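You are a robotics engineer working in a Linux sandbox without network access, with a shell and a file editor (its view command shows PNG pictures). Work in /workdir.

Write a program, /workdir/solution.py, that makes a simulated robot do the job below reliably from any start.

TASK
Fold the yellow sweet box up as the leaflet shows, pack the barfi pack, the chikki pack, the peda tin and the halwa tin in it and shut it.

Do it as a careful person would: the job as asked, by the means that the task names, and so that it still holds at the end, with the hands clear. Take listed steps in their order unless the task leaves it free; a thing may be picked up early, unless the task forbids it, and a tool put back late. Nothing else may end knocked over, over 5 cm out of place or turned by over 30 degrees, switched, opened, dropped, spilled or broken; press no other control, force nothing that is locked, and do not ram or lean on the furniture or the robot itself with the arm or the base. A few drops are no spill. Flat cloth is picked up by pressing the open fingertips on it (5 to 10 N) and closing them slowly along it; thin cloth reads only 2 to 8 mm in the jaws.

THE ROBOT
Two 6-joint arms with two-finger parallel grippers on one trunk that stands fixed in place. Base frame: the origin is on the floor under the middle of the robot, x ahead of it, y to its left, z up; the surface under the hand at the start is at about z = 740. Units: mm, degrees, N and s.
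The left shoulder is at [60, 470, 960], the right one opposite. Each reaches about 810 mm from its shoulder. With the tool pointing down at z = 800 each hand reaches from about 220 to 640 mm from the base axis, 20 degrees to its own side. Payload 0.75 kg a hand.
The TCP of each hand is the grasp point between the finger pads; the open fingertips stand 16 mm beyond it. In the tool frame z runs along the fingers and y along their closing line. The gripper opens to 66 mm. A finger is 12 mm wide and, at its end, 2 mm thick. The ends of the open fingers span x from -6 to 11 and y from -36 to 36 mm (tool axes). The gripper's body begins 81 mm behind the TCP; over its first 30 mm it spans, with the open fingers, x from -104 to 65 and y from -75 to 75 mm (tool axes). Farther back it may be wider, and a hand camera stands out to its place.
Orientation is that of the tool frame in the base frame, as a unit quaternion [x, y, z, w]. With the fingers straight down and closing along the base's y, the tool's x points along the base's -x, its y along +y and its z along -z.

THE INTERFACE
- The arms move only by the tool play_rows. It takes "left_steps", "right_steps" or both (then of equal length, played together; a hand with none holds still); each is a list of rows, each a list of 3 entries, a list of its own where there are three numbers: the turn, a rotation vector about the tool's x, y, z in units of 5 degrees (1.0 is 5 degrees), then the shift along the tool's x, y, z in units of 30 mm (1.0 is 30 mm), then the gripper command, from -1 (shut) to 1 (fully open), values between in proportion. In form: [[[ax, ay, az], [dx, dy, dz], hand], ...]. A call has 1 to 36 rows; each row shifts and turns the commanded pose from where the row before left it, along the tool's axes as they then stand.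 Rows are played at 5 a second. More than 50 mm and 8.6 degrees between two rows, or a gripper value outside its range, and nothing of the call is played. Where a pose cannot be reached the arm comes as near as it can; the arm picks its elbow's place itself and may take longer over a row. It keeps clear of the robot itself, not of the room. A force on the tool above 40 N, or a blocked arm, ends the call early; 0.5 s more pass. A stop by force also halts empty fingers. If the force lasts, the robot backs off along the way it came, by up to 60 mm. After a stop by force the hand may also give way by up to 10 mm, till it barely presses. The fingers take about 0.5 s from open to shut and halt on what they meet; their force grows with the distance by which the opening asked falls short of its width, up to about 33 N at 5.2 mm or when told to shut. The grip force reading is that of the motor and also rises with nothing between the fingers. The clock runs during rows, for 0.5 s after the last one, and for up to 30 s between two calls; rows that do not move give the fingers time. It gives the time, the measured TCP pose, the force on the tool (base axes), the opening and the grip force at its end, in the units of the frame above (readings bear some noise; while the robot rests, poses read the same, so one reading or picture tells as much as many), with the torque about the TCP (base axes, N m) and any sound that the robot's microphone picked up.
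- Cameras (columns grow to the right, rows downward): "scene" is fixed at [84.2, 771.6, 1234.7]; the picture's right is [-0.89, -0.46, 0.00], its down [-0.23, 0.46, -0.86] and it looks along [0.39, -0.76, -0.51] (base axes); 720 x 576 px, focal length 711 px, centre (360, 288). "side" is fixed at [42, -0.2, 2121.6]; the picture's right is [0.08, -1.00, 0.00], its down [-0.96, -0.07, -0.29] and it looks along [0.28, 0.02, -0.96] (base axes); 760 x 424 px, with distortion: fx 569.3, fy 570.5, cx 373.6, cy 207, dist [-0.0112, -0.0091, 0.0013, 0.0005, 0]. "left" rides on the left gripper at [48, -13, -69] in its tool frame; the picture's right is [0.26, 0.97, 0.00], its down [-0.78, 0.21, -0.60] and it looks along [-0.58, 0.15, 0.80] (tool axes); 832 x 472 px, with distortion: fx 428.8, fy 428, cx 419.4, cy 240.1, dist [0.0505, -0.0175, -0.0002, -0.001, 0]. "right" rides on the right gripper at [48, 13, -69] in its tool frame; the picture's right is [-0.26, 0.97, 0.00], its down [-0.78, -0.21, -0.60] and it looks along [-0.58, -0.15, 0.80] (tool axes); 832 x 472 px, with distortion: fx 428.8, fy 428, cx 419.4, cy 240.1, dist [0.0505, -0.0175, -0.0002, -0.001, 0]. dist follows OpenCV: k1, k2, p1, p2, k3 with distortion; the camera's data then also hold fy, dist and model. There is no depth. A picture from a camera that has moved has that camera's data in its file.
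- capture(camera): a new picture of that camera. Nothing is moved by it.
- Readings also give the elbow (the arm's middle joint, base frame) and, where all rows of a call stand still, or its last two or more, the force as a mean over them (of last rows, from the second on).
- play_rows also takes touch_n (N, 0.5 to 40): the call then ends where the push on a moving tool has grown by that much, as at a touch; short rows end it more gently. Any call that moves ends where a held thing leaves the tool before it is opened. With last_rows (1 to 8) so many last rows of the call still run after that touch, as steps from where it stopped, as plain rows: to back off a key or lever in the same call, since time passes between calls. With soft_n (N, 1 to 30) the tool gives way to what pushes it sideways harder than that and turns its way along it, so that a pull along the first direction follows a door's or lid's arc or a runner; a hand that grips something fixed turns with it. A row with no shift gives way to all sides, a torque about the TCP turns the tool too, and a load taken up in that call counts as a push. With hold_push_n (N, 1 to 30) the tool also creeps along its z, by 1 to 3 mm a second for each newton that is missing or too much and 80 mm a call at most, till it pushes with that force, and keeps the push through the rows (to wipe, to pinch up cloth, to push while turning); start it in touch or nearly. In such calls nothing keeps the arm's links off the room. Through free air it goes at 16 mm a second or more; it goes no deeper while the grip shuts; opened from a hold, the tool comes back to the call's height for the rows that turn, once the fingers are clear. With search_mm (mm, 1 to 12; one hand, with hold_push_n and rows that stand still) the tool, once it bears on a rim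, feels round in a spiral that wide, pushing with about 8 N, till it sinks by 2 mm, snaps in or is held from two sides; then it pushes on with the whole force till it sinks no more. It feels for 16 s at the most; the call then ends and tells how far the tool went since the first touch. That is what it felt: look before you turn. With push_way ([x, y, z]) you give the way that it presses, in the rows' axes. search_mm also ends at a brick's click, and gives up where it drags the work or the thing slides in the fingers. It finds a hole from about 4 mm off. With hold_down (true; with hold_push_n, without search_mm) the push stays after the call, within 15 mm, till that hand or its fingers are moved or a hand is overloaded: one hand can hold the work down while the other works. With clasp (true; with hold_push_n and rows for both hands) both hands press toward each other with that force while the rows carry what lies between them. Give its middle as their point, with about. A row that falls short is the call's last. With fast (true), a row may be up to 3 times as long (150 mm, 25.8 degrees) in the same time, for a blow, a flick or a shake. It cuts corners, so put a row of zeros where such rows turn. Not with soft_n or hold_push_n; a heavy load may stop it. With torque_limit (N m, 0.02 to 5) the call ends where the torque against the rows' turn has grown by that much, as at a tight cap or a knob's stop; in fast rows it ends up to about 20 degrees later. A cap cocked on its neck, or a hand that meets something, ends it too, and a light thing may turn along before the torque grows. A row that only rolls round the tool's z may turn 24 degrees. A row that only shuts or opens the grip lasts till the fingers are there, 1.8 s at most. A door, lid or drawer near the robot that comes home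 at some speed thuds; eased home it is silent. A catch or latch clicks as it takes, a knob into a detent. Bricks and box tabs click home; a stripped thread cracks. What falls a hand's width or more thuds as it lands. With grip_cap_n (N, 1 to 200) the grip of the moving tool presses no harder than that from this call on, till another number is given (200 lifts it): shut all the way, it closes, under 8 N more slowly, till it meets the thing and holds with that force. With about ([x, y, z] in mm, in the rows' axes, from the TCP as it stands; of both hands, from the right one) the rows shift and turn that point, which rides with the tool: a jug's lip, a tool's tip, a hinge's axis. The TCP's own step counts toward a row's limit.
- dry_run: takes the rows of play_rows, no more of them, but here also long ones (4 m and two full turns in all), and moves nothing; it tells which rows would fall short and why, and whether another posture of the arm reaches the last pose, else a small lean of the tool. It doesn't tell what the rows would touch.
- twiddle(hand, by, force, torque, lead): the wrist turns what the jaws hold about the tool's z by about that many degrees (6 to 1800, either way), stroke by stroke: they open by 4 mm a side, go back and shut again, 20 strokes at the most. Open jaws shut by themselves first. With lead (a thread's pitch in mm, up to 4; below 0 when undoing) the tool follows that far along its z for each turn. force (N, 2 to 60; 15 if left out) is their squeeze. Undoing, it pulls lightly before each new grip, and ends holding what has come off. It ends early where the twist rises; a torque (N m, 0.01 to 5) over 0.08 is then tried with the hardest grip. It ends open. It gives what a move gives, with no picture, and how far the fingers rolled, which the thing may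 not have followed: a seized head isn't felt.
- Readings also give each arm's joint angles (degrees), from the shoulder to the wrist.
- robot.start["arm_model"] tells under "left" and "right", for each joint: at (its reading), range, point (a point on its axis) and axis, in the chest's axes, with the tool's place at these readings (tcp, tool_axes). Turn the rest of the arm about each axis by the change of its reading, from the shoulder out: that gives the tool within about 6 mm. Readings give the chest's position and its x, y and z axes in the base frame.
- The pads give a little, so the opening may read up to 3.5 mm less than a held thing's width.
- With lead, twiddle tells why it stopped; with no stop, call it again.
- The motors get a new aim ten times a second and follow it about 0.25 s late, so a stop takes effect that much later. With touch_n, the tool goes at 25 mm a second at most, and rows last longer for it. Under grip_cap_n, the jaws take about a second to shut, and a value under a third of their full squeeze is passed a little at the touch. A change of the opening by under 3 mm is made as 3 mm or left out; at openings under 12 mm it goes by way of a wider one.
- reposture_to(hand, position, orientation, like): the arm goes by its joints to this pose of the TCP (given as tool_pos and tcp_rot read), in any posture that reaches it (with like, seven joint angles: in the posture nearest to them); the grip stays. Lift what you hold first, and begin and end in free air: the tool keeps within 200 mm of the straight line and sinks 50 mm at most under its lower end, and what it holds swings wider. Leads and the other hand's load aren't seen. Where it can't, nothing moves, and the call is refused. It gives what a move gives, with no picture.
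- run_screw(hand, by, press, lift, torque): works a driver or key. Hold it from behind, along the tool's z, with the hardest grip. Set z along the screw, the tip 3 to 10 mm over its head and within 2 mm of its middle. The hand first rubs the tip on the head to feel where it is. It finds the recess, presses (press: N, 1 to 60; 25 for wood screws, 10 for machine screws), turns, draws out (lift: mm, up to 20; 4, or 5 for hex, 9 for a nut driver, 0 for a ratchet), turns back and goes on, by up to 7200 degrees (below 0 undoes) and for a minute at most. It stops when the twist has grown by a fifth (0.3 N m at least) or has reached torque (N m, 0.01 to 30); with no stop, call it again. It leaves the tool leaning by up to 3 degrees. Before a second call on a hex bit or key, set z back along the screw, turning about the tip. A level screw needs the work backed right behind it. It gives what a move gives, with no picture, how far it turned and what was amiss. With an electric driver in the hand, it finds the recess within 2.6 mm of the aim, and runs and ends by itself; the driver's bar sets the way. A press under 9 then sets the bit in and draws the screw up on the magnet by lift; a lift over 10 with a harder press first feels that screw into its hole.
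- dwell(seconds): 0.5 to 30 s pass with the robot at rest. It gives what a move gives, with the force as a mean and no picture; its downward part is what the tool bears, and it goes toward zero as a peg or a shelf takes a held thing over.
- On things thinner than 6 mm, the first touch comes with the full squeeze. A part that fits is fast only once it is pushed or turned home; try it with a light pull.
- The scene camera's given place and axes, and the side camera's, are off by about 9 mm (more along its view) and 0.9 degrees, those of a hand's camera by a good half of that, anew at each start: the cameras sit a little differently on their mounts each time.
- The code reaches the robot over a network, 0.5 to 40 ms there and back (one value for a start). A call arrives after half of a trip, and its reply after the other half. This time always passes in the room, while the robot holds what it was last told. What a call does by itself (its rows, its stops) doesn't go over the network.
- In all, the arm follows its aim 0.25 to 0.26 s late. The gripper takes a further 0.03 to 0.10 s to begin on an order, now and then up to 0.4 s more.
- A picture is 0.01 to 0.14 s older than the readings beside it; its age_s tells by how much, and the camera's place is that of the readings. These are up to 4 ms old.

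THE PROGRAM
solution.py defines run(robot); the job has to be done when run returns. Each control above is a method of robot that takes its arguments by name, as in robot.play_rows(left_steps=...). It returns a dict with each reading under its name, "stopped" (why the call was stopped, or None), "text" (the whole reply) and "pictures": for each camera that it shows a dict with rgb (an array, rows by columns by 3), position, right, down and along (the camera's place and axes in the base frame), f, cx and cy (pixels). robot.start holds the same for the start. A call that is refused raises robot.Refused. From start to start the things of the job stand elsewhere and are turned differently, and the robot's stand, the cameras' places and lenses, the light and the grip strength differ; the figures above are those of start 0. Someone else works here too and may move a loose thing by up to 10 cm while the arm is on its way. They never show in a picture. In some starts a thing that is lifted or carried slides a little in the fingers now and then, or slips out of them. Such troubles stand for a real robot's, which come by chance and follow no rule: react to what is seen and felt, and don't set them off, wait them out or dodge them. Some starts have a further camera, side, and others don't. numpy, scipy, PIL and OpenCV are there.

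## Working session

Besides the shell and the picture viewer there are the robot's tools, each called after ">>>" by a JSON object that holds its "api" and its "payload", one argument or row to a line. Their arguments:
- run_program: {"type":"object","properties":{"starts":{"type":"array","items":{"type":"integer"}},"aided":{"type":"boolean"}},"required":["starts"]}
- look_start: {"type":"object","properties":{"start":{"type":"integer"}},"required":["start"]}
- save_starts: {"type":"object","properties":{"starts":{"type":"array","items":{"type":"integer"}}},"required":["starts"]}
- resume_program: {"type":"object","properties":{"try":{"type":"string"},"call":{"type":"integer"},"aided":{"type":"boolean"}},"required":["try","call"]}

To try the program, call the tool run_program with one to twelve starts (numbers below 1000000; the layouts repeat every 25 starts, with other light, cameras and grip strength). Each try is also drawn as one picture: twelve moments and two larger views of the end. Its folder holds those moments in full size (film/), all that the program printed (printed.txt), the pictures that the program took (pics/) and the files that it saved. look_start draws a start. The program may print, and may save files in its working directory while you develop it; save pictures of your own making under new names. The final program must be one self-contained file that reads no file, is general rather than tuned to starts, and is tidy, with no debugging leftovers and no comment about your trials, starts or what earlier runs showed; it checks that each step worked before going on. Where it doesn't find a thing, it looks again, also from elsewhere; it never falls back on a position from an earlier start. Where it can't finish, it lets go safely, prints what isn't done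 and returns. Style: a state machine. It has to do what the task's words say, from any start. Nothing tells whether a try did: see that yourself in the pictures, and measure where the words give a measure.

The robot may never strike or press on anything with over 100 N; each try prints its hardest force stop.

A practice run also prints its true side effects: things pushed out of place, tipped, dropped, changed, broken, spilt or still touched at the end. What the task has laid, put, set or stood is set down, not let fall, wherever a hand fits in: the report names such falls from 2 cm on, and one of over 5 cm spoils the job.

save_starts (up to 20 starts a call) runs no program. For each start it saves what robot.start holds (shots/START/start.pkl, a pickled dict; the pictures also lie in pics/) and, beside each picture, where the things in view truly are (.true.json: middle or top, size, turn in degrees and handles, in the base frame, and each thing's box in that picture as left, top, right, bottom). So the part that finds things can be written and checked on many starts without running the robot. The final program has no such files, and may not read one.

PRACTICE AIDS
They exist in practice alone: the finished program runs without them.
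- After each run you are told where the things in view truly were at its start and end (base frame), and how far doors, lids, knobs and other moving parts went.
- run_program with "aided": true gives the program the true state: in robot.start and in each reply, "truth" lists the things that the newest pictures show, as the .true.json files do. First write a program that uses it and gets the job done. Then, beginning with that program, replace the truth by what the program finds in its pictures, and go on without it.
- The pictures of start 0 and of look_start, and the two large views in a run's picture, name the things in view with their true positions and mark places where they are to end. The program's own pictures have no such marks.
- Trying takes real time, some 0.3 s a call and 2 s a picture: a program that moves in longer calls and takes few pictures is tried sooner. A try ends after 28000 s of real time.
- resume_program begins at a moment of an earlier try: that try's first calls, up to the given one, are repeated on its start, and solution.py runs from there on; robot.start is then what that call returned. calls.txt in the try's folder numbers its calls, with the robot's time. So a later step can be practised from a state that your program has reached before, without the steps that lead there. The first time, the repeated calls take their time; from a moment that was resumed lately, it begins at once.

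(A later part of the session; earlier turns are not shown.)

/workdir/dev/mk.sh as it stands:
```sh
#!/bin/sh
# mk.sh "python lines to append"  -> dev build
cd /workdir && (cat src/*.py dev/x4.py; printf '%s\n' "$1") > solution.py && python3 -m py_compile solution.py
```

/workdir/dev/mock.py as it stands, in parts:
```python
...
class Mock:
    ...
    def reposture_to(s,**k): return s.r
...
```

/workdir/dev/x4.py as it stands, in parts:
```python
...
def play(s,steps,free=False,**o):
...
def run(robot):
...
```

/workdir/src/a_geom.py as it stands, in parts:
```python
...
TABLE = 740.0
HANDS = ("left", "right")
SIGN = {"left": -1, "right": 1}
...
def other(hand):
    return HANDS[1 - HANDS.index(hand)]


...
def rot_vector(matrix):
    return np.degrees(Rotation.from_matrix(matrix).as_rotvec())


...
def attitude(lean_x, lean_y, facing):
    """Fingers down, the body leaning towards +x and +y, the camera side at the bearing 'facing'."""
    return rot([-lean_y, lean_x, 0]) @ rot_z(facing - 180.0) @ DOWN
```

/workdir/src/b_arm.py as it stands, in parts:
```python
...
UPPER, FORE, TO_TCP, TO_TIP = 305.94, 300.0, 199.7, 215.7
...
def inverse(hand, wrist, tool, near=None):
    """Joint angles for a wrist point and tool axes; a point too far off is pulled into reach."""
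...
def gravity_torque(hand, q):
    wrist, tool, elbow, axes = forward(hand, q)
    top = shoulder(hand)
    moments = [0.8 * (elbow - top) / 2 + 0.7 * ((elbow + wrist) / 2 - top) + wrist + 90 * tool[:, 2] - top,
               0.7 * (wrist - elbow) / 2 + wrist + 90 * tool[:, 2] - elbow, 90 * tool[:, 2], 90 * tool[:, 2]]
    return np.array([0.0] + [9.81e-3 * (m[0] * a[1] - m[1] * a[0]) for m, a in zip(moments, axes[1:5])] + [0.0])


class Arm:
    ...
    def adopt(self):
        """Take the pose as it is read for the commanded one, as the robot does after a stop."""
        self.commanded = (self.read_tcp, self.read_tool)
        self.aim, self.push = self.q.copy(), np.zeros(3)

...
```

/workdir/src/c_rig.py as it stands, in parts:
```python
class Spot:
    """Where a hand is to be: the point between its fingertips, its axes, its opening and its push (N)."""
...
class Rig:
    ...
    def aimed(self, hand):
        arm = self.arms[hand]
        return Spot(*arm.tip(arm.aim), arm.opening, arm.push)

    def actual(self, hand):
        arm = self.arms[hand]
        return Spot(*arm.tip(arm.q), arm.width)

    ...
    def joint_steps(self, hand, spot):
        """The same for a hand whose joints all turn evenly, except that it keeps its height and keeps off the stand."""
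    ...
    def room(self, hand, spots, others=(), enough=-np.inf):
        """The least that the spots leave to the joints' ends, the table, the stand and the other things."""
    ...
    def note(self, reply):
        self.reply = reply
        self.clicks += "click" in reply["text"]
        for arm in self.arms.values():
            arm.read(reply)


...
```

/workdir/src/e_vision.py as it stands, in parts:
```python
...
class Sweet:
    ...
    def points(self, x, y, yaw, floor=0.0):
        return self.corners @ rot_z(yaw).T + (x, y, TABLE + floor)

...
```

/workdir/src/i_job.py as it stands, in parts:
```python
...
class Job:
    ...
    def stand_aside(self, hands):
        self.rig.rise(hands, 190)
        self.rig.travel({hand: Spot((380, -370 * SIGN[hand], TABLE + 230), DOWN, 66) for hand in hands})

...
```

```bash
cd /workdir; cat > /tmp/e.txt <<'EOF'
def prepare(job):
    rig=job.rig; h='right'; arm=rig.arms[h]; job.stand_aside(HANDS)
    P=[Spot((380,-200,TABLE+90),attitude(0,0,180),66),Spot((420,-40,TABLE+90),attitude(0,-30,270),0),Spot((330,-130,TABLE+120),attitude(-10,-20,200),66),Spot((480,-330,TABLE+150),attitude(10,0,120),66)]
    def tour(tag,n=1,learn=False):
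        E=[]
        for _ in range(n):
          for p in P:
            rig.play({h:rig.joint_steps(h,p)},free=learn); E.append(rig.actual(h).tip-p.tip)
        print(tag,np.array(E[-4:]).round(1).tolist())
    def repo():
        tcp,tool=arm.commanded; before=arm.read_tcp
        rig.note(rig.robot.reposture_to(hand=h,position=tcp.tolist(),orientation=Rotation.from_matrix(tool).as_quat().tolist()))
        print('repo cmd',tcp,'read before',before-tcp,'after',arm.read_tcp-tcp,rot_vector(tool.T@arm.read_tool))
    tour('learn',2,True); tour('base')
    repo(); tour('after repo'); repo(); tour('after repo 2')
    repo(); arm.adopt(); tour('repo+adopt'); repo(); arm.adopt(); tour('repo+adopt')
    raise SystemExit
EOF
sh dev/mk.sh "$(cat /tmp/e.txt)"
```

```text
(no output)
```

>>> {"api": "run_program", "payload": {
  "starts": [4],
  "aided": true
}}

```text
start 4: the program ran to its end; ended at 136 s after 33 calls; force stops 0; side effects: none; picture: runs/064_start4/film.png
truly, at the start (base frame, mm): yellow sweet box middle [381.0, -28.0, 741.0], turned 13.0 degrees; barfi pack middle [377.0, -422.0, 751.0], turned -134.0 degrees; yellow sweet box inside top [381.0, -26.0, 743.0], turned 13.0 degrees; chikki pack middle [495.0, -452.0, 750.0], turned -146.0 degrees; peda tin middle [536.0, 279.0, 751.0], turned -115.0 degrees; halwa tin middle [580.0, 379.0, 751.0], turned -88.0 degrees; yellow sweet box lid middle [338.0, 157.0, 741.0], turned to -0.0 degrees (shut 90.0, open 0.0); yellow sweet box back wall middle [359.0, 67.0, 741.0], turned to -0.0 degrees (shut 90.0, open 0.0); yellow sweet box left lid wing middle [243.0, 137.0, 741.0], turned to 0.0 degrees (shut 90.0, open 0.0); yellow sweet box left front ear middle [300.0, -147.0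, 741.0], turned to -0.0 degrees (shut 90.0, open 0.0); yellow sweet box left back ear middle [255.0, 42.0, 741.0], turned to 0.0 degrees (shut 90.0, open 0.0); yellow sweet box lid flap middle [318.0, 242.0, 741.0], turned to 0.0 degrees (shut 90.0, open 0.0); yellow sweet box front wall middle [404.0, -122.0, 741.0], turned to -0.0 degrees (shut 90.0, open 0.0); yellow sweet box right lid wing middle [431.0, 182.0, 741.0], turned to 0.0 degrees (shut 90.0, open 0.0); yellow sweet box wall top middle [410.0, -150.0, 741.0], turned to -0.0 degrees (shut 90.0, open 0.0); yellow sweet box inner wall middle [417.0, -178.0, 741.0], turned to -0.0 degrees (shut 90.0, open 0.0)
truly, at the end (base frame, mm): yellow sweet box middle [381.0, -28.0, 741.0], turned 13.0 degrees; barfi pack middle [377.0, -422.0, 751.0], turned -134.0 degrees; yellow sweet box inside top [381.0, -26.0, 743.0], turned 13.0 degrees; chikki pack middle [495.0, -452.0, 750.0], turned -146.0 degrees; peda tin middle [536.0, 279.0, 751.0], turned -115.0 degrees; halwa tin middle [580.0, 379.0, 751.0], turned -88.0 degrees; yellow sweet box inner wall middle [417.0, -178.0, 741.0], turned to -0.0 degrees (shut 90.0, open 0.0); yellow sweet box wall top middle [410.0, -150.0, 741.0], turned to -0.0 degrees (shut 90.0, open 0.0); yellow sweet box front wall middle [404.0, -122.0, 741.0], turned to -0.0 degrees (shut 90.0, open 0.0); yellow sweet box lid flap middle [318.0, 242.0, 741.0], turned to 0.0 degrees (shut 90.0, open 0.0); yellow sweet box right front ear middle [508.0, -98.0, 741.0], turned to -0.0 degrees (shut 90.0, open 0.0); yellow sweet box left front ear middle [300.0, -147.0, 741.0], turned to -0.0 degrees (shut 90.0, open 0.0); yellow sweet box right lid wing middle [431.0, 182.0, 741.0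], turned to 0.0 degrees (shut 90.0, open 0.0); yellow sweet box lid middle [338.0, 157.0, 741.0], turned to -0.0 degrees (shut 90.0, open 0.0); sweet box leaflet middle [756.0, -160.0, 873.0], turned -99.0 degrees; yellow sweet box left lid wing middle [243.0, 137.0, 741.0], turned to 0.0 degrees (shut 90.0, open 0.0)
truly, parts that move: yellow sweet box lid turns from 90 (shut) to 0 (open) degrees: -0 at the start, -0 to -0 on the way, -0 at the end; yellow sweet box back wall turns from 90 (shut) to 0 (open) degrees: -0 at the start, -0 to -0 on the way, -0 at the end; yellow sweet box left lid wing turns from 90 (shut) to 0 (open) degrees: 0 at the start, 0 to 0 on the way, 0 at the end; yellow sweet box left front ear turns from 90 (shut) to 0 (open) degrees: -0 at the start, -0 to -0 on the way, -0 at the end; yellow sweet box left back ear turns from 90 (shut) to 0 (open) degrees: 0 at the start, 0 to 0 on the way, 0 at the end; yellow sweet box lid flap turns from 90 (shut) to 0 (open) degrees: 0 at the start, 0 to 0 on the way, 0 at the end; yellow sweet box front wall turns from 90 (shut) to 0 (open) degrees: -0 at the start, -0 to -0 on the way, -0 at the end; yellow sweet box right lid wing turns from 90 (shut) to 0 (open) degrees: 0 at the start, 0 to 0 on the way, 0 at the end
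learn [[0.6, 0.5, 0.1], [0.2, 1.1, 0.7], [0.7, 0.3, 0.1], [-0.7, 0.6, -2.3]]
base [[-1.6, 1.4, 1.8], [-0.3, -0.8, 0.7], [0.3, 0.2, 0.7], [-2.4, 1.7, -0.5]]
repo cmd [ 484.1 -331.   904.3] read before [-4.1  2.4  1.3] after [-4.   0.9 -5.5] [ 0.8  0.4 -0. ]
after repo [[-3.2, -3.0, -6.2], [-3.8, -3.6, -9.6], [-2.4, -3.6, -7.2], [-2.9, 0.4, -6.8]]
repo cmd [ 484.1 -331.   904.3] read before [-4.1  1.  -5.5] after [-4.   1.  -5.6] [ 0.8  0.1 -0.3]
after repo 2 [[-2.6, -2.6, -6.4], [-1.7, -3.1, -9.7], [-2.3, -3.4, -7.8], [-2.5, -1.1, -8.4]]
repo cmd [ 484.1 -331.   904.3] read before [-4.2  0.  -7.2] after [-4.3  0.  -7. ] [ 1.   0.1 -0.4]
repo+adopt [[3.5, -1.4, -1.2], [5.3, -2.9, -1.9], [5.5, -1.9, -1.1], [2.0, -1.3, -0.1]]
repo cmd [ 484.1 -331.   904.3] read before [ 0.2 -0.5  1.6] after [-0.5 -0.7 -2.5] [0.3 0.2 0.2]
repo+adopt [[-2.0, -2.9, -3.7], [-2.9, -3.5, -7.6], [-2.4, -3.5, -4.9], [-2.3, 0.6, -6.5]]
```

```bash
cd /workdir; grep -n "lost\|lead_up =\|lead_down =" runs/060_start4/solution.py | cut -c1-170; sed -n 1,6p runs/060_start4/calls.txt; grep -n reposture runs/060_start4/calls.txt; awk '/^ /{print last, $0; next} {last=$1" "$2" "$3}' runs/061_start4/log.txt | sed -E 's/ +/ /g' | head -5
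```

```text
159:        self.lead_up = np.array([0.17, 0.45, 0.55, 0.1, 0.0, 0.15])
160:        self.lead_down = np.array([-0.08, -1.08, -0.12, -0.15, -0.33, -0.2])
164:        self.lost = False               # the robot has changed the commanded pose by itself
223:        self.lead_up = self.lead_up + miss * np.where(self.going_up, 1.0, 0.6)
224:        self.lead_down = self.lead_down + miss * np.where(self.going_up, 0.6, 1.0)
302:                    arm.lost = True
305:            if free and not self.arms[hand].lost:
325:            if arm.lost:
329:                arm.lost = False
1 5.8 s play_rows
2 7.1 s play_rows
3 8.9 s play_rows
4 11.2 s play_rows
5 13.3 s play_rows
6 14.5 s play_rows
35:35 70.4 s reposture_to
37:37 75.7 s reposture_to
113:113 304.4 s reposture_to
117:117 314.4 s reposture_to
160:160 409.8 s reposture_to
170:170 428.6 s reposture_to
1 play find_blank.stand_aside.travel l e[-1. -0.3 -1.2] r e[-1.8 0.6 0.5]
3 play <module>.calibrate.travel l e[-1.7 0.8 -0.7]
5 play <module>.calibrate.travel l e[ 0.2 -1.2 1.2]
8 play <module>.calibrate.travel l e[-0.6 -0.1 -0.9]
10 play <module>.calibrate.travel l e[-0.5 -0.4 0.9]
```

```bash
cd /workdir; sed -i 's/        self.lost = False               # the robot has changed the commanded pose by itself/        self.lost = True                # the pose that the robot takes for the commanded one is not known exactly/' src/b_arm.py; cat > /tmp/e.txt <<'EOF'
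def prepare(job):
    rig=job.rig; job.stand_aside(HANDS); rng=np.random.default_rng(1); D=[]
    for h in HANDS:
        arm=rig.arms[h]; n=0
        while n<34:
            p=Spot((rng.uniform(280,520),-SIGN[h]*rng.uniform(-120,400),TABLE+rng.uniform(80,170)),attitude(rng.uniform(-25,25),-SIGN[h]*rng.uniform(-10,40),rng.choice([0,90,180,270])),66)
            if rig.room(h,[p],[rig.aimed(other(h)).points()])<8 or p.points()[:,0].max()>610: continue
            rig.play({h:rig.joint_steps(h,p)}); n+=1
            tcp,tool=arm.commanded; qc=inverse(h,tcp-TO_TCP*tool[:,2],tool,arm.aim)
            D.append((h,qc,arm.q.copy(),arm.going_up.copy(),arm.run.copy(),gravity_torque(h,arm.q)))
        job.stand_aside([h])
    pickle.dump(D,open('D.pkl','wb')); raise SystemExit
EOF
sh dev/mk.sh "$(cat /tmp/e.txt)"
```

```text
(no output)
```

>>> {"api": "run_program", "payload": {
  "starts": [4,1],
  "aided": true
}}

```text
start 4: the program ran to its end; ended at 424 s after 89 calls; force stops 0; side effects: none; picture: runs/065_start4/film.png
truly, at the start (base frame, mm): yellow sweet box middle [381.0, -28.0, 741.0], turned 13.0 degrees; barfi pack middle [377.0, -422.0, 751.0], turned -134.0 degrees; yellow sweet box inside top [381.0, -26.0, 743.0], turned 13.0 degrees; chikki pack middle [495.0, -452.0, 750.0], turned -146.0 degrees; peda tin middle [536.0, 279.0, 751.0], turned -115.0 degrees; halwa tin middle [580.0, 379.0, 751.0], turned -88.0 degrees; yellow sweet box lid middle [338.0, 157.0, 741.0], turned to -0.0 degrees (shut 90.0, open 0.0); yellow sweet box back wall middle [359.0, 67.0, 741.0], turned to -0.0 degrees (shut 90.0, open 0.0); yellow sweet box left lid wing middle [243.0, 137.0, 741.0], turned to 0.0 degrees (shut 90.0, open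 0.0); yellow sweet box left front ear middle [300.0, -147.0, 741.0], turned to -0.0 degrees (shut 90.0, open 0.0); yellow sweet box left back ear middle [255.0, 42.0, 741.0], turned to 0.0 degrees (shut 90.0, open 0.0); yellow sweet box lid flap middle [318.0, 242.0, 741.0], turned to 0.0 degrees (shut 90.0, open 0.0); yellow sweet box front wall middle [404.0, -122.0, 741.0], turned to -0.0 degrees (shut 90.0, open 0.0); yellow sweet box right lid wing middle [431.0, 182.0, 741.0], turned to 0.0 degrees (shut 90.0, open 0.0); yellow sweet box wall top middle [410.0, -150.0, 741.0], turned to -0.0 degrees (shut 90.0, open 0.0); yellow sweet box inner wall middle [417.0, -178.0, 741.0], turned to -0.0 degrees (shut 90.0, open 0.0)
truly, at the end (base frame, mm): yellow sweet box middle [381.0, -28.0, 741.0], turned 13.0 degrees; barfi pack middle [377.0, -422.0, 751.0], turned -134.0 degrees; yellow sweet box inside top [381.0, -26.0, 743.0], turned 13.0 degrees; chikki pack middle [495.0, -452.0, 750.0], turned -146.0 degrees; peda tin middle [536.0, 279.0, 751.0], turned -115.0 degrees; halwa tin middle [580.0, 379.0, 751.0], turned -88.0 degrees; yellow sweet box lid flap middle [318.0, 242.0, 741.0], turned to 0.0 degrees (shut 90.0, open 0.0); yellow sweet box right lid wing middle [431.0, 182.0, 741.0], turned to 0.0 degrees (shut 90.0, open 0.0); yellow sweet box inner wall middle [417.0, -178.0, 741.0], turned to -0.0 degrees (shut 90.0, open 0.0); yellow sweet box lid middle [338.0, 157.0, 741.0], turned to -0.0 degrees (shut 90.0, open 0.0); yellow sweet box wall top middle [410.0, -150.0, 741.0], turned to -0.0 degrees (shut 90.0, open 0.0); yellow sweet box left front ear middle [300.0, -147.0, 741.0], turned to -0.0 degrees (shut 90.0, open 0.0); yellow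 sweet box front wall middle [404.0, -122.0, 741.0], turned to -0.0 degrees (shut 90.0, open 0.0); yellow sweet box left lid wing middle [243.0, 137.0, 741.0], turned to 0.0 degrees (shut 90.0, open 0.0); yellow sweet box right back ear middle [463.0, 91.0, 741.0], turned to 0.0 degrees (shut 90.0, open 0.0); yellow sweet box back wall middle [359.0, 67.0, 741.0], turned to -0.0 degrees (shut 90.0, open 0.0)
truly, parts that move: yellow sweet box lid turns from 90 (shut) to 0 (open) degrees: -0 at the start, -0 to -0 on the way, -0 at the end; yellow sweet box back wall turns from 90 (shut) to 0 (open) degrees: -0 at the start, -0 to -0 on the way, -0 at the end; yellow sweet box left lid wing turns from 90 (shut) to 0 (open) degrees: 0 at the start, 0 to 0 on the way, 0 at the end; yellow sweet box left front ear turns from 90 (shut) to 0 (open) degrees: -0 at the start, -0 to -0 on the way, -0 at the end; yellow sweet box left back ear turns from 90 (shut) to 0 (open) degrees: 0 at the start, 0 to 0 on the way, 0 at the end; yellow sweet box lid flap turns from 90 (shut) to 0 (open) degrees: 0 at the start, 0 to 0 on the way, 0 at the end; yellow sweet box front wall turns from 90 (shut) to 0 (open) degrees: -0 at the start, -0 to -0 on the way, -0 at the end; yellow sweet box right lid wing turns from 90 (shut) to 0 (open) degrees: 0 at the start, 0 to 0 on the way, 0 at the end

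start 1: the program ran to its end; ended at 426 s after 89 calls; force stops 0; side effects: none; picture: runs/065_start1/film.png
truly, at the start (base frame, mm): yellow sweet box middle [462.0, -43.0, 741.0], turned -178.0 degrees; barfi pack middle [406.0, -399.0, 751.0], turned 127.0 degrees; yellow sweet box inside top [462.0, -45.0, 743.0], turned -178.0 degrees; chikki pack middle [589.0, -343.0, 750.0], turned -156.0 degrees; peda tin middle [383.0, 247.0, 751.0], turned 31.0 degrees; halwa tin middle [471.0, 318.0, 751.0], turned -122.0 degrees; yellow sweet box right front ear middle [352.0, 51.0, 741.0], turned to -0.0 degrees (shut 90.0, open 0.0); yellow sweet box wall top middle [458.0, 83.0, 741.0], turned to -0.0 degrees (shut 90.0, open 0.0); yellow sweet box front wall middle [459.0, 54.0, 741.0], turned to -0.0 degrees (shut 90.0, open 0.0); yellow sweet box inner wall middle [458.0, 111.0, 741.0], turned to -0.0 degrees (shut 90.0, open 0.0); yellow sweet box right side middle [355.0, -46.0, 741.0], turned to -0.0 degrees (shut 90.0, open 0.0); yellow sweet box right back ear middle [357.0, -143.0, 741.0], turned to 0.0 degrees (shut 90.0, open 0.0); yellow sweet box right lid wing middle [371.0, -238.0, 741.0], turned to 0.0 degrees (shut 90.0, open 0.0); yellow sweet box back wall middle [464.0, -141.0, 741.0], turned to -0.0 degrees (shut 90.0, open 0.0); yellow sweet box left front ear middle [566.0, 57.0, 741.0], turned to -0.0 degrees (shut 90.0, open 0.0); yellow sweet box lid middle [467.0, -233.0, 741.0], turned to 0.0 degrees (shut 90.0, open 0.0)
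truly, at the end (base frame, mm): yellow sweet box middle [462.0, -43.0, 741.0], turned -178.0 degrees; barfi pack middle [406.0, -399.0, 751.0], turned 127.0 degrees; yellow sweet box inside top [462.0, -45.0, 743.0], turned -178.0 degrees; chikki pack middle [589.0, -343.0, 750.0], turned -156.0 degrees; peda tin middle [383.0, 247.0, 751.0], turned 31.0 degrees; halwa tin middle [471.0, 318.0, 751.0], turned -122.0 degrees; yellow sweet box lid flap middle [469.0, -320.0, 741.0], turned to 0.0 degrees (shut 90.0, open 0.0); yellow sweet box right lid wing middle [371.0, -238.0, 741.0], turned to 0.0 degrees (shut 90.0, open 0.0); yellow sweet box lid middle [467.0, -233.0, 741.0], turned to 0.0 degrees (shut 90.0, open 0.0); yellow sweet box right back ear middle [357.0, -143.0, 741.0], turned to 0.0 degrees (shut 90.0, open 0.0); yellow sweet box left lid wing middle [563.0, -233.0, 741.0], turned to 0.0 degrees (shut 90.0, open 0.0); yellow sweet box back wall middle [464.0, -141.0, 741.0], turned to -0.0 degrees (shut 90.0, open 0.0); yellow sweet box inner wall middle [458.0, 111.0, 741.0], turned to -0.0 degrees (shut 90.0, open 0.0); yellow sweet box wall top middle [458.0, 83.0, 741.0], turned to -0.0 degrees (shut 90.0, open 0.0); yellow sweet box left back ear middle [571.0, -137.0, 741.0], turned to 0.0 degrees (shut 90.0, open 0.0); yellow sweet box right front ear middle [352.0, 51.0, 741.0], turned to -0.0 degrees (shut 90.0, open 0.0)
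truly, parts that move: yellow sweet box right front ear turns from 90 (shut) to 0 (open) degrees: -0 at the start, -0 to -0 on the way, -0 at the end; yellow sweet box wall top turns from 90 (shut) to 0 (open) degrees: -0 at the start, -0 to -0 on the way, -0 at the end; yellow sweet box front wall turns from 90 (shut) to 0 (open) degrees: -0 at the start, -0 to -0 on the way, -0 at the end; yellow sweet box inner wall turns from 90 (shut) to 0 (open) degrees: -0 at the start, -0 to -0 on the way, -0 at the end; yellow sweet box right side turns from 90 (shut) to 0 (open) degrees: -0 at the start, -0 to -0 on the way, -0 at the end; yellow sweet box right back ear turns from 90 (shut) to 0 (open) degrees: 0 at the start, 0 to 0 on the way, 0 at the end; yellow sweet box right lid wing turns from 90 (shut) to 0 (open) degrees: 0 at the start, 0 to 0 on the way, 0 at the end; yellow sweet box back wall turns from 90 (shut) to 0 (open) degrees: -0 at the start, -0 to -0 on the way, -0 at the end
```

```bash
cd /workdir; cat > /tmp/f.py <<'EOF'
import pickle,glob,numpy as np
np.set_printoptions(precision=2,suppress=True)
for j in range(6):
  for f in sorted(glob.glob('runs/065*/D.pkl')):
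    D=pickle.load(open(f,'rb'))
    for h in('left','right'):
        R=[d for d in D if d[0]==h and d[4][j]>2.5]; y=np.array([d[1][j]-d[2][j] for d in R]); s=np.array([1 if d[3][j] else -1 for d in R]); t=np.array([d[5][j] for d in R])
        A=np.c_[np.ones(len(R)),s,t-(6.5,6.5,3.3,0,0,0)[j]] if j in(1,2,3,4) else np.c_[np.ones(len(R)),s]
        c=np.linalg.lstsq(A,y,rcond=None)[0]; print(j,f[9:15],h[0],c,'res %.2f'%(y-A@c).std(),'t %.1f+-%.1f'%(t.mean(),t.std()))
EOF
python3 /tmp/f.py
```

```text
0 start1 l [-0.03  0.15] res 0.12 t 0.0+-0.0
0 start1 r [0.04 0.08] res 0.13 t 0.0+-0.0
0 start4 l [-0.01  0.09] res 0.12 t 0.0+-0.0
0 start4 r [0.04 0.14] res 0.13 t 0.0+-0.0
1 start1 l [-0.92  0.59 -0.11] res 0.16 t 6.3+-1.7
1 start1 r [-0.81  0.77 -0.17] res 0.17 t 7.2+-1.8
1 start4 l [-0.99  0.68 -0.13] res 0.15 t 6.3+-1.7
1 start4 r [-0.74  0.8  -0.22] res 0.20 t 7.2+-1.8
2 start1 l [-0.22  0.42 -0.1 ] res 0.16 t 3.3+-0.5
2 start1 r [-0.2   0.38 -0.11] res 0.24 t 3.5+-0.4
2 start4 l [-0.2   0.36 -0.04] res 0.20 t 3.3+-0.5
2 start4 r [-0.23  0.39 -0.14] res 0.22 t 3.5+-0.4
3 start1 l [-0.08  0.11 -1.23] res 0.25 t -0.1+-0.1
3 start1 r [-0.02  0.14 -0.72] res 0.18 t -0.1+-0.2
3 start4 l [ 0.    0.15 -0.78] res 0.23 t -0.1+-0.1
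3 start4 r [-0.    0.19 -0.48] res 0.21 t -0.1+-0.2
4 start1 l [-0.07  0.16 -0.24] res 0.19 t 0.0+-0.3
4 start1 r [-0.16  0.26 -0.25] res 0.20 t 0.0+-0.2
4 start4 l [-0.04  0.12 -0.25] res 0.20 t 0.0+-0.3
4 start4 r [-0.16  0.17 -0.21] res 0.19 t 0.0+-0.2
5 start1 l [-0.    0.33] res 0.28 t 0.0+-0.0
5 start1 r [0.08 0.34] res 0.25 t 0.0+-0.0
5 start4 l [0.06 0.23] res 0.31 t 0.0+-0.0
5 start4 r [-0.04  0.29] res 0.31 t 0.0+-0.0
```

```bash
cd /workdir; ls; wc -l src/*.py dev/*; cat src/a_geom.py src/b_arm.py
```

```text
__pycache__
dev
pics
runs
shots
solution.py
src
start0
v
    70 src/a_geom.py
   171 src/b_arm.py
   170 src/c_rig.py
    73 src/d_box.py
   250 src/e_vision.py
   103 src/f_eyes.py
   317 src/g_hands.py
   109 src/h_porter.py
   359 src/i_job.py
    16 dev/base0.py
    19 dev/cam0.py
     1 dev/e0.py
    22 dev/e1.py
    22 dev/e10.py
    14 dev/e11.py
    15 dev/e12.py
    11 dev/e13.py
     4 dev/e14.py
     4 dev/e15.py
    12 dev/e16.py
    12 dev/e17.py
    13 dev/e18.py
    14 dev/e19.py
    24 dev/e2.py
     4 dev/e20.py
    15 dev/e21.py
    37 dev/e22.py
    17 dev/e23.py
     4 dev/e24.py
    31 dev/e3.py
    44 dev/e4.py
    36 dev/e5.py
    31 dev/e6.py
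    37 dev/e7.py
    15 dev/e8.py
    23 dev/e9.py
    70 dev/fit0.py
     2 dev/g.py
    22 dev/jfit.py
    16 dev/k0.py
     6 dev/kin.py
    22 dev/lay.py
    25 dev/lib.py
     9 dev/lk.py
     3 dev/mk.sh
    26 dev/mock.py
    14 dev/mont.py
    14 dev/ov.py
    37 dev/p1.py
    68 dev/p2.py
    33 dev/r2.py
    31 dev/r3.py
    28 dev/r4.py
    32 dev/r5.py
    35 dev/r6.py
    21 dev/reach.py
    31 dev/scan.py
    16 dev/truth.py
   112 dev/x2.py
    62 dev/x3.py
   122 dev/x4.py
    87 dev/x_motion.py
  3063 total
import itertools
from collections import Counter

import cv2
import numpy as np
from scipy.optimize import least_squares
from scipy.spatial.transform import Rotation

TABLE = 740.0
HANDS = ("left", "right")
SIGN = {"left": -1, "right": 1}
DOWN = np.diag([-1.0, 1.0, -1.0])
UP = np.array([0.0, 0.0, 1.0])
BENCH = 172.0           # the hands keep ahead of this x, clear of the robot's own stand
LEAFLET = 580.0         # and, over the box, short of the leaflet, which slopes back from beyond this x


class Trouble(Exception):
    """The job cannot go on."""


class Stopped(Exception):
    """The robot broke off a move."""


def other(hand):
    return HANDS[1 - HANDS.index(hand)]


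# ---------------------------------------------------------------- geometry

def rot_y(a):
    c, s = cos(a), sin(a)
    return np.array([[c, 0, s], [0, 1, 0], [-s, 0, c]])


def rot_z(a):
    c, s = cos(a), sin(a)
    return np.array([[c, -s, 0], [s, c, 0], [0, 0, 1]])


def rot(vector):
    """Rotation matrix of a rotation vector in degrees."""
    return cv2.Rodrigues(np.radians(np.asarray(vector, float)))[0]


def rot_vector(matrix):
    return np.degrees(Rotation.from_matrix(matrix).as_rotvec())


def cos(a):
    return np.cos(np.radians(a))


def sin(a):
    return np.sin(np.radians(a))


def heading(a):
    return np.array([cos(a), sin(a), 0.0])


def wrap(a):
    return (a + 180.0) % 360.0 - 180.0


def attitude(lean_x, lean_y, facing):
    """Fingers down, the body leaning towards +x and +y, the camera side at the bearing 'facing'."""
    return rot([-lean_y, lean_x, 0]) @ rot_z(facing - 180.0) @ DOWN


# ---------------------------------------------------------------- arms

UPPER, FORE, TO_TCP, TO_TIP = 305.94, 300.0, 199.7, 215.7
STIFFNESS = np.array([130.0, 250.0, 230.0, 35.0, 80.0, 15.0])       # N m per radian
# An arm's errors: joint offsets (6), camera shift (3) and turn (3), sag per N m (4), shoulder shift (3) and tilt (2).
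ARM_DOUBT = np.repeat([3.0, 5.0, 0.5, 0.2, 2.0, 0.4], [6, 3, 3, 4, 3, 2])

# The hand as boxes (low and high corner) in tool axes, from the point between the fingertips.
HAND_BOXES = np.array([[(-30, -75, -122), (24, 75, -92)],           # rail
                       [(20, -28, -102), (66, 28, -74)],            # camera
                       [(-104, -28, -156), (-30, 28, -104)],        # housing
                       [(-33, -33, -245), (33, 33, -122)]], float)  # motor and wrist
# A finger's sections: distance from its end, half width, inner and outer face.
FINGER = np.array([(0, 6, 0, 2), (20, 12, 2, 11), (40, 18, 3.5, 21), (55, 25, 5, 26), (70, 30, 6, 29), (92, 24, 8, 29)], float)


def finger_points(opening, side, sections=FINGER):
    return np.array([(x * half, side * (opening / 2 + y), -back) for back, half, inner, outer in sections
                     for x in (-1, 1) for y in (inner, outer)])


def hand_points(opening):
    """Points spread over the hand's outside, in tool axes."""
    points = [finger_points(opening, -1), finger_points(opening, 1)]
    for low, high in HAND_BOXES:
        grid = [np.linspace(a, b, int((b - a) / 30) + 2) for a, b in zip(low, high)]
        points.append(np.stack(np.meshgrid(*grid), -1).reshape(-1, 3))
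    return np.vstack(points)


def distance_to_hand(points, tip, tool, opening):
    """Distance of each point from a hand at that pose; 0 or less inside it."""
    p = (points - tip) @ tool
    middle, half = HAND_BOXES.mean(1), (HAND_BOXES[:, 1] - HAND_BOXES[:, 0]) / 2
    gaps = np.abs(p[:, None] - middle) - half
    body = (np.linalg.norm(np.maximum(gaps, 0), axis=2) + np.minimum(gaps.max(2), 0)).min(1)
    back, across = -p[:, 2], np.abs(p[:, 1]) - opening / 2
    width, inner, outer = (np.interp(back, FINGER[:, 0], FINGER[:, k]) for k in (1, 2, 3))
    gaps = np.c_[np.abs(p[:, 0]) - width, np.maximum(inner - across, across - outer), np.maximum(-back, back - 92)]
    return np.minimum(body, np.linalg.norm(np.maximum(gaps, 0), axis=1) + np.minimum(gaps.max(1), 0))


def shoulder(hand):
    return np.array([60.0, -470.0 * SIGN[hand], 960.0])


def forward(hand, q):
    """Wrist point, tool axes, elbow point and joint axes at the joint angles q."""
    s = SIGN[hand]
    waist = rot_z(s * q[0])
    elbow = shoulder(hand) + waist @ rot_y(q[1]) @ [60.0, 0, 300.0]
    fore = waist @ rot_y(q[1] + q[2])
    rolled = fore @ rot_z(s * q[3])
    tool = rolled @ rot_y(q[4]) @ rot_z(s * q[5])
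    axes = np.array([[0, 0, s], waist[:, 1], waist[:, 1], s * fore[:, 2], rolled[:, 1], s * tool[:, 2]])
    return elbow + FORE * fore[:, 2], tool, elbow, axes


def inverse(hand, wrist, tool, near=None):
    """Joint angles for a wrist point and tool axes; a point too far off is pulled into reach."""
    s = SIGN[hand]
    d = wrist - shoulder(hand)
    length = np.linalg.norm(d)
    bearing, slope = np.degrees(np.arctan2(d[1], d[0])), np.degrees(np.arccos(d[2] / length))
    length = np.clip(length, 60.0, UPPER + FORE - 4)
    upper = slope - np.degrees(np.arccos((UPPER ** 2 + length ** 2 - FORE ** 2) / (2 * UPPER * length)))
    fore = slope + np.degrees(np.arccos((FORE ** 2 + length ** 2 - UPPER ** 2) / (2 * FORE * length)))
    w = (rot_z(bearing) @ rot_y(fore)).T @ tool
    q = np.array([s * bearing, upper - 11.31, fore - upper + 11.31,
                  s * np.degrees(np.arctan2(w[1, 2], w[0, 2])),
                  np.degrees(np.arccos(np.clip(w[2, 2], -1, 1))),
                  s * np.degrees(np.arctan2(w[2, 1], -w[2, 0]))])
    if near is not None:
        other = np.r_[q[:3], wrap(q[3] + 180), -q[4], wrap(q[5] + 180)]
        if np.abs(other - near).sum() < np.abs(q - near).sum():
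            return other
    return q


def joint_room(q):
    """How far the joints are from their ends, from the stretched arm and from the straight wrist."""
    return min(2 * (68 - q[1]), q[2] - 28, 168 - abs(q[3]), 1.5 * (q[4] - 10), 1.5 * (120 - q[4]), 1.5 * (170 - abs(q[5])))


def gravity_torque(hand, q):
    wrist, tool, elbow, axes = forward(hand, q)
    top = shoulder(hand)
    moments = [0.8 * (elbow - top) / 2 + 0.7 * ((elbow + wrist) / 2 - top) + wrist + 90 * tool[:, 2] - top,
               0.7 * (wrist - elbow) / 2 + wrist + 90 * tool[:, 2] - elbow, 90 * tool[:, 2], 90 * tool[:, 2]]
    return np.array([0.0] + [9.81e-3 * (m[0] * a[1] - m[1] * a[0]) for m, a in zip(moments, axes[1:5])] + [0.0])


class Arm:
    """One arm: what it reads, where it truly is, and the rows that bring its fingertips to a pose."""

    def __init__(self, hand, reading):
        self.hand = hand
        self.errors = np.zeros(len(ARM_DOUBT))
        self.lead_up = np.array([0.17, 0.45, 0.55, 0.1, 0.0, 0.15])
        self.lead_down = np.array([-0.08, -1.08, -0.12, -0.15, -0.33, -0.2])
        self.going_up = np.zeros(6, bool)
        self.run = np.zeros(6)          # how far each joint has gone since it last turned back
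        self.opening = reading[hand + "_width"]
        self.lost = True                # the pose that the robot takes for the commanded one is not known exactly
        self.read(reading)
        self.adopt()

    def read(self, reading):
        listed = np.array(reading[self.hand + "_joint angles"], float)[[0, 1, 3, 4, 5, 6]]
        self.read_tool = Rotation.from_quat(reading[self.hand + "_tcp_rot"]).as_matrix()
        self.read_tcp = np.array(reading[self.hand + "_tool_pos"], float)
        self.q = listed
        self.width = reading[self.hand + "_width"]
        self.squeeze = reading[self.hand + "_gripper_force"]
        self.force = np.array(reading[self.hand + "_wrist_force"], float)

    def adopt(self):
        """Take the pose as it is read for the commanded one, as the robot does after a stop."""
        self.commanded = (self.read_tcp, self.read_tool)
        self.aim, self.push = self.q.copy(), np.zeros(3)

    def deviation(self, q, errors):
        return errors[:6] + np.r_[0, errors[12:16], 0] * gravity_torque(self.hand, q)

    def wrist(self, q, errors):
        """True wrist point and tool axes at these joint readings."""
        wrist, tool, _, _ = forward(self.hand, q + self.deviation(q, errors))
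        top, tilt = shoulder(self.hand), rot([*errors[19:21], 0])
        return top + errors[16:19] + tilt @ (wrist - top), tilt @ tool

    def tip(self, q):
        """True place of the point between the fingertips, and the true tool axes."""
        wrist, tool = self.wrist(q, self.errors)
        return wrist + TO_TIP * tool[:, 2], tool

    def joints_for(self, tip, tool, near=None):
        top, tilt = shoulder(self.hand), rot([*self.errors[19:21], 0])
        wrist = top + tilt.T @ (tip - TO_TIP * tool[:, 2] - top - self.errors[16:19])
        true = inverse(self.hand, wrist, tilt.T @ tool, near)
        return true - self.deviation(true - self.errors[:6], self.errors)

    def strain(self, q, force):
        """How far the soft joints must be commanded past q for the fingertips to push with that force."""
        wrist, tool, elbow, axes = forward(self.hand, q)
        levers = wrist + TO_TIP * tool[:, 2] - np.array([shoulder(self.hand)] * 2 + [elbow] + [wrist] * 3)
        return np.degrees(np.cross(axes, levers) @ force / 1000 / STIFFNESS)

    def row(self, q, opening, push):
        """The row that takes the joints on to q, leading each by what its friction holds it back."""
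        strain = self.strain(q, push)
        change = np.where(np.abs(q - self.aim) > 0.03, q - self.aim, strain - self.strain(q, self.push))
        going_up = np.where(np.abs(change) > 0.03, change > 0, self.going_up)
        self.run = np.where(going_up == self.going_up, self.run, 0) + np.abs(q - self.aim)
        self.going_up = going_up
        lead = np.where(going_up, self.lead_up, self.lead_down) + strain
        lead[1] -= 0.12 * (gravity_torque(self.hand, q)[1] - 6.5)
        self.push = push
        wrist, tool, _, _ = forward(self.hand, q + lead)
        old_tcp, old_tool = self.commanded
        shift, turn = old_tool.T @ (wrist + TO_TCP * tool[:, 2] - old_tcp), rot_vector(old_tool.T @ tool)
        part = 1 / max(1.0, np.linalg.norm(shift) / 49, np.linalg.norm(turn) / 8.5)
        self.commanded = (old_tcp + old_tool @ shift * part, old_tool @ rot(turn * part))
        self.aim, self.opening = q, opening
        return [(turn * part / 5).tolist(), (shift * part / 30).tolist(), float(np.clip(opening / 33.0 - 1, -1, 1))]

    def learn(self, gain):
        """After a move through free air, correct the leads by what the joints have missed."""
        miss = np.clip(self.aim - self.q, -1.0, 1.0) * np.where(self.run > 1.5, gain, 0.0)
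        self.lead_up = self.lead_up + miss * np.where(self.going_up, 1.0, 0.6)
        self.lead_down = self.lead_down + miss * np.where(self.going_up, 0.6, 1.0)
```

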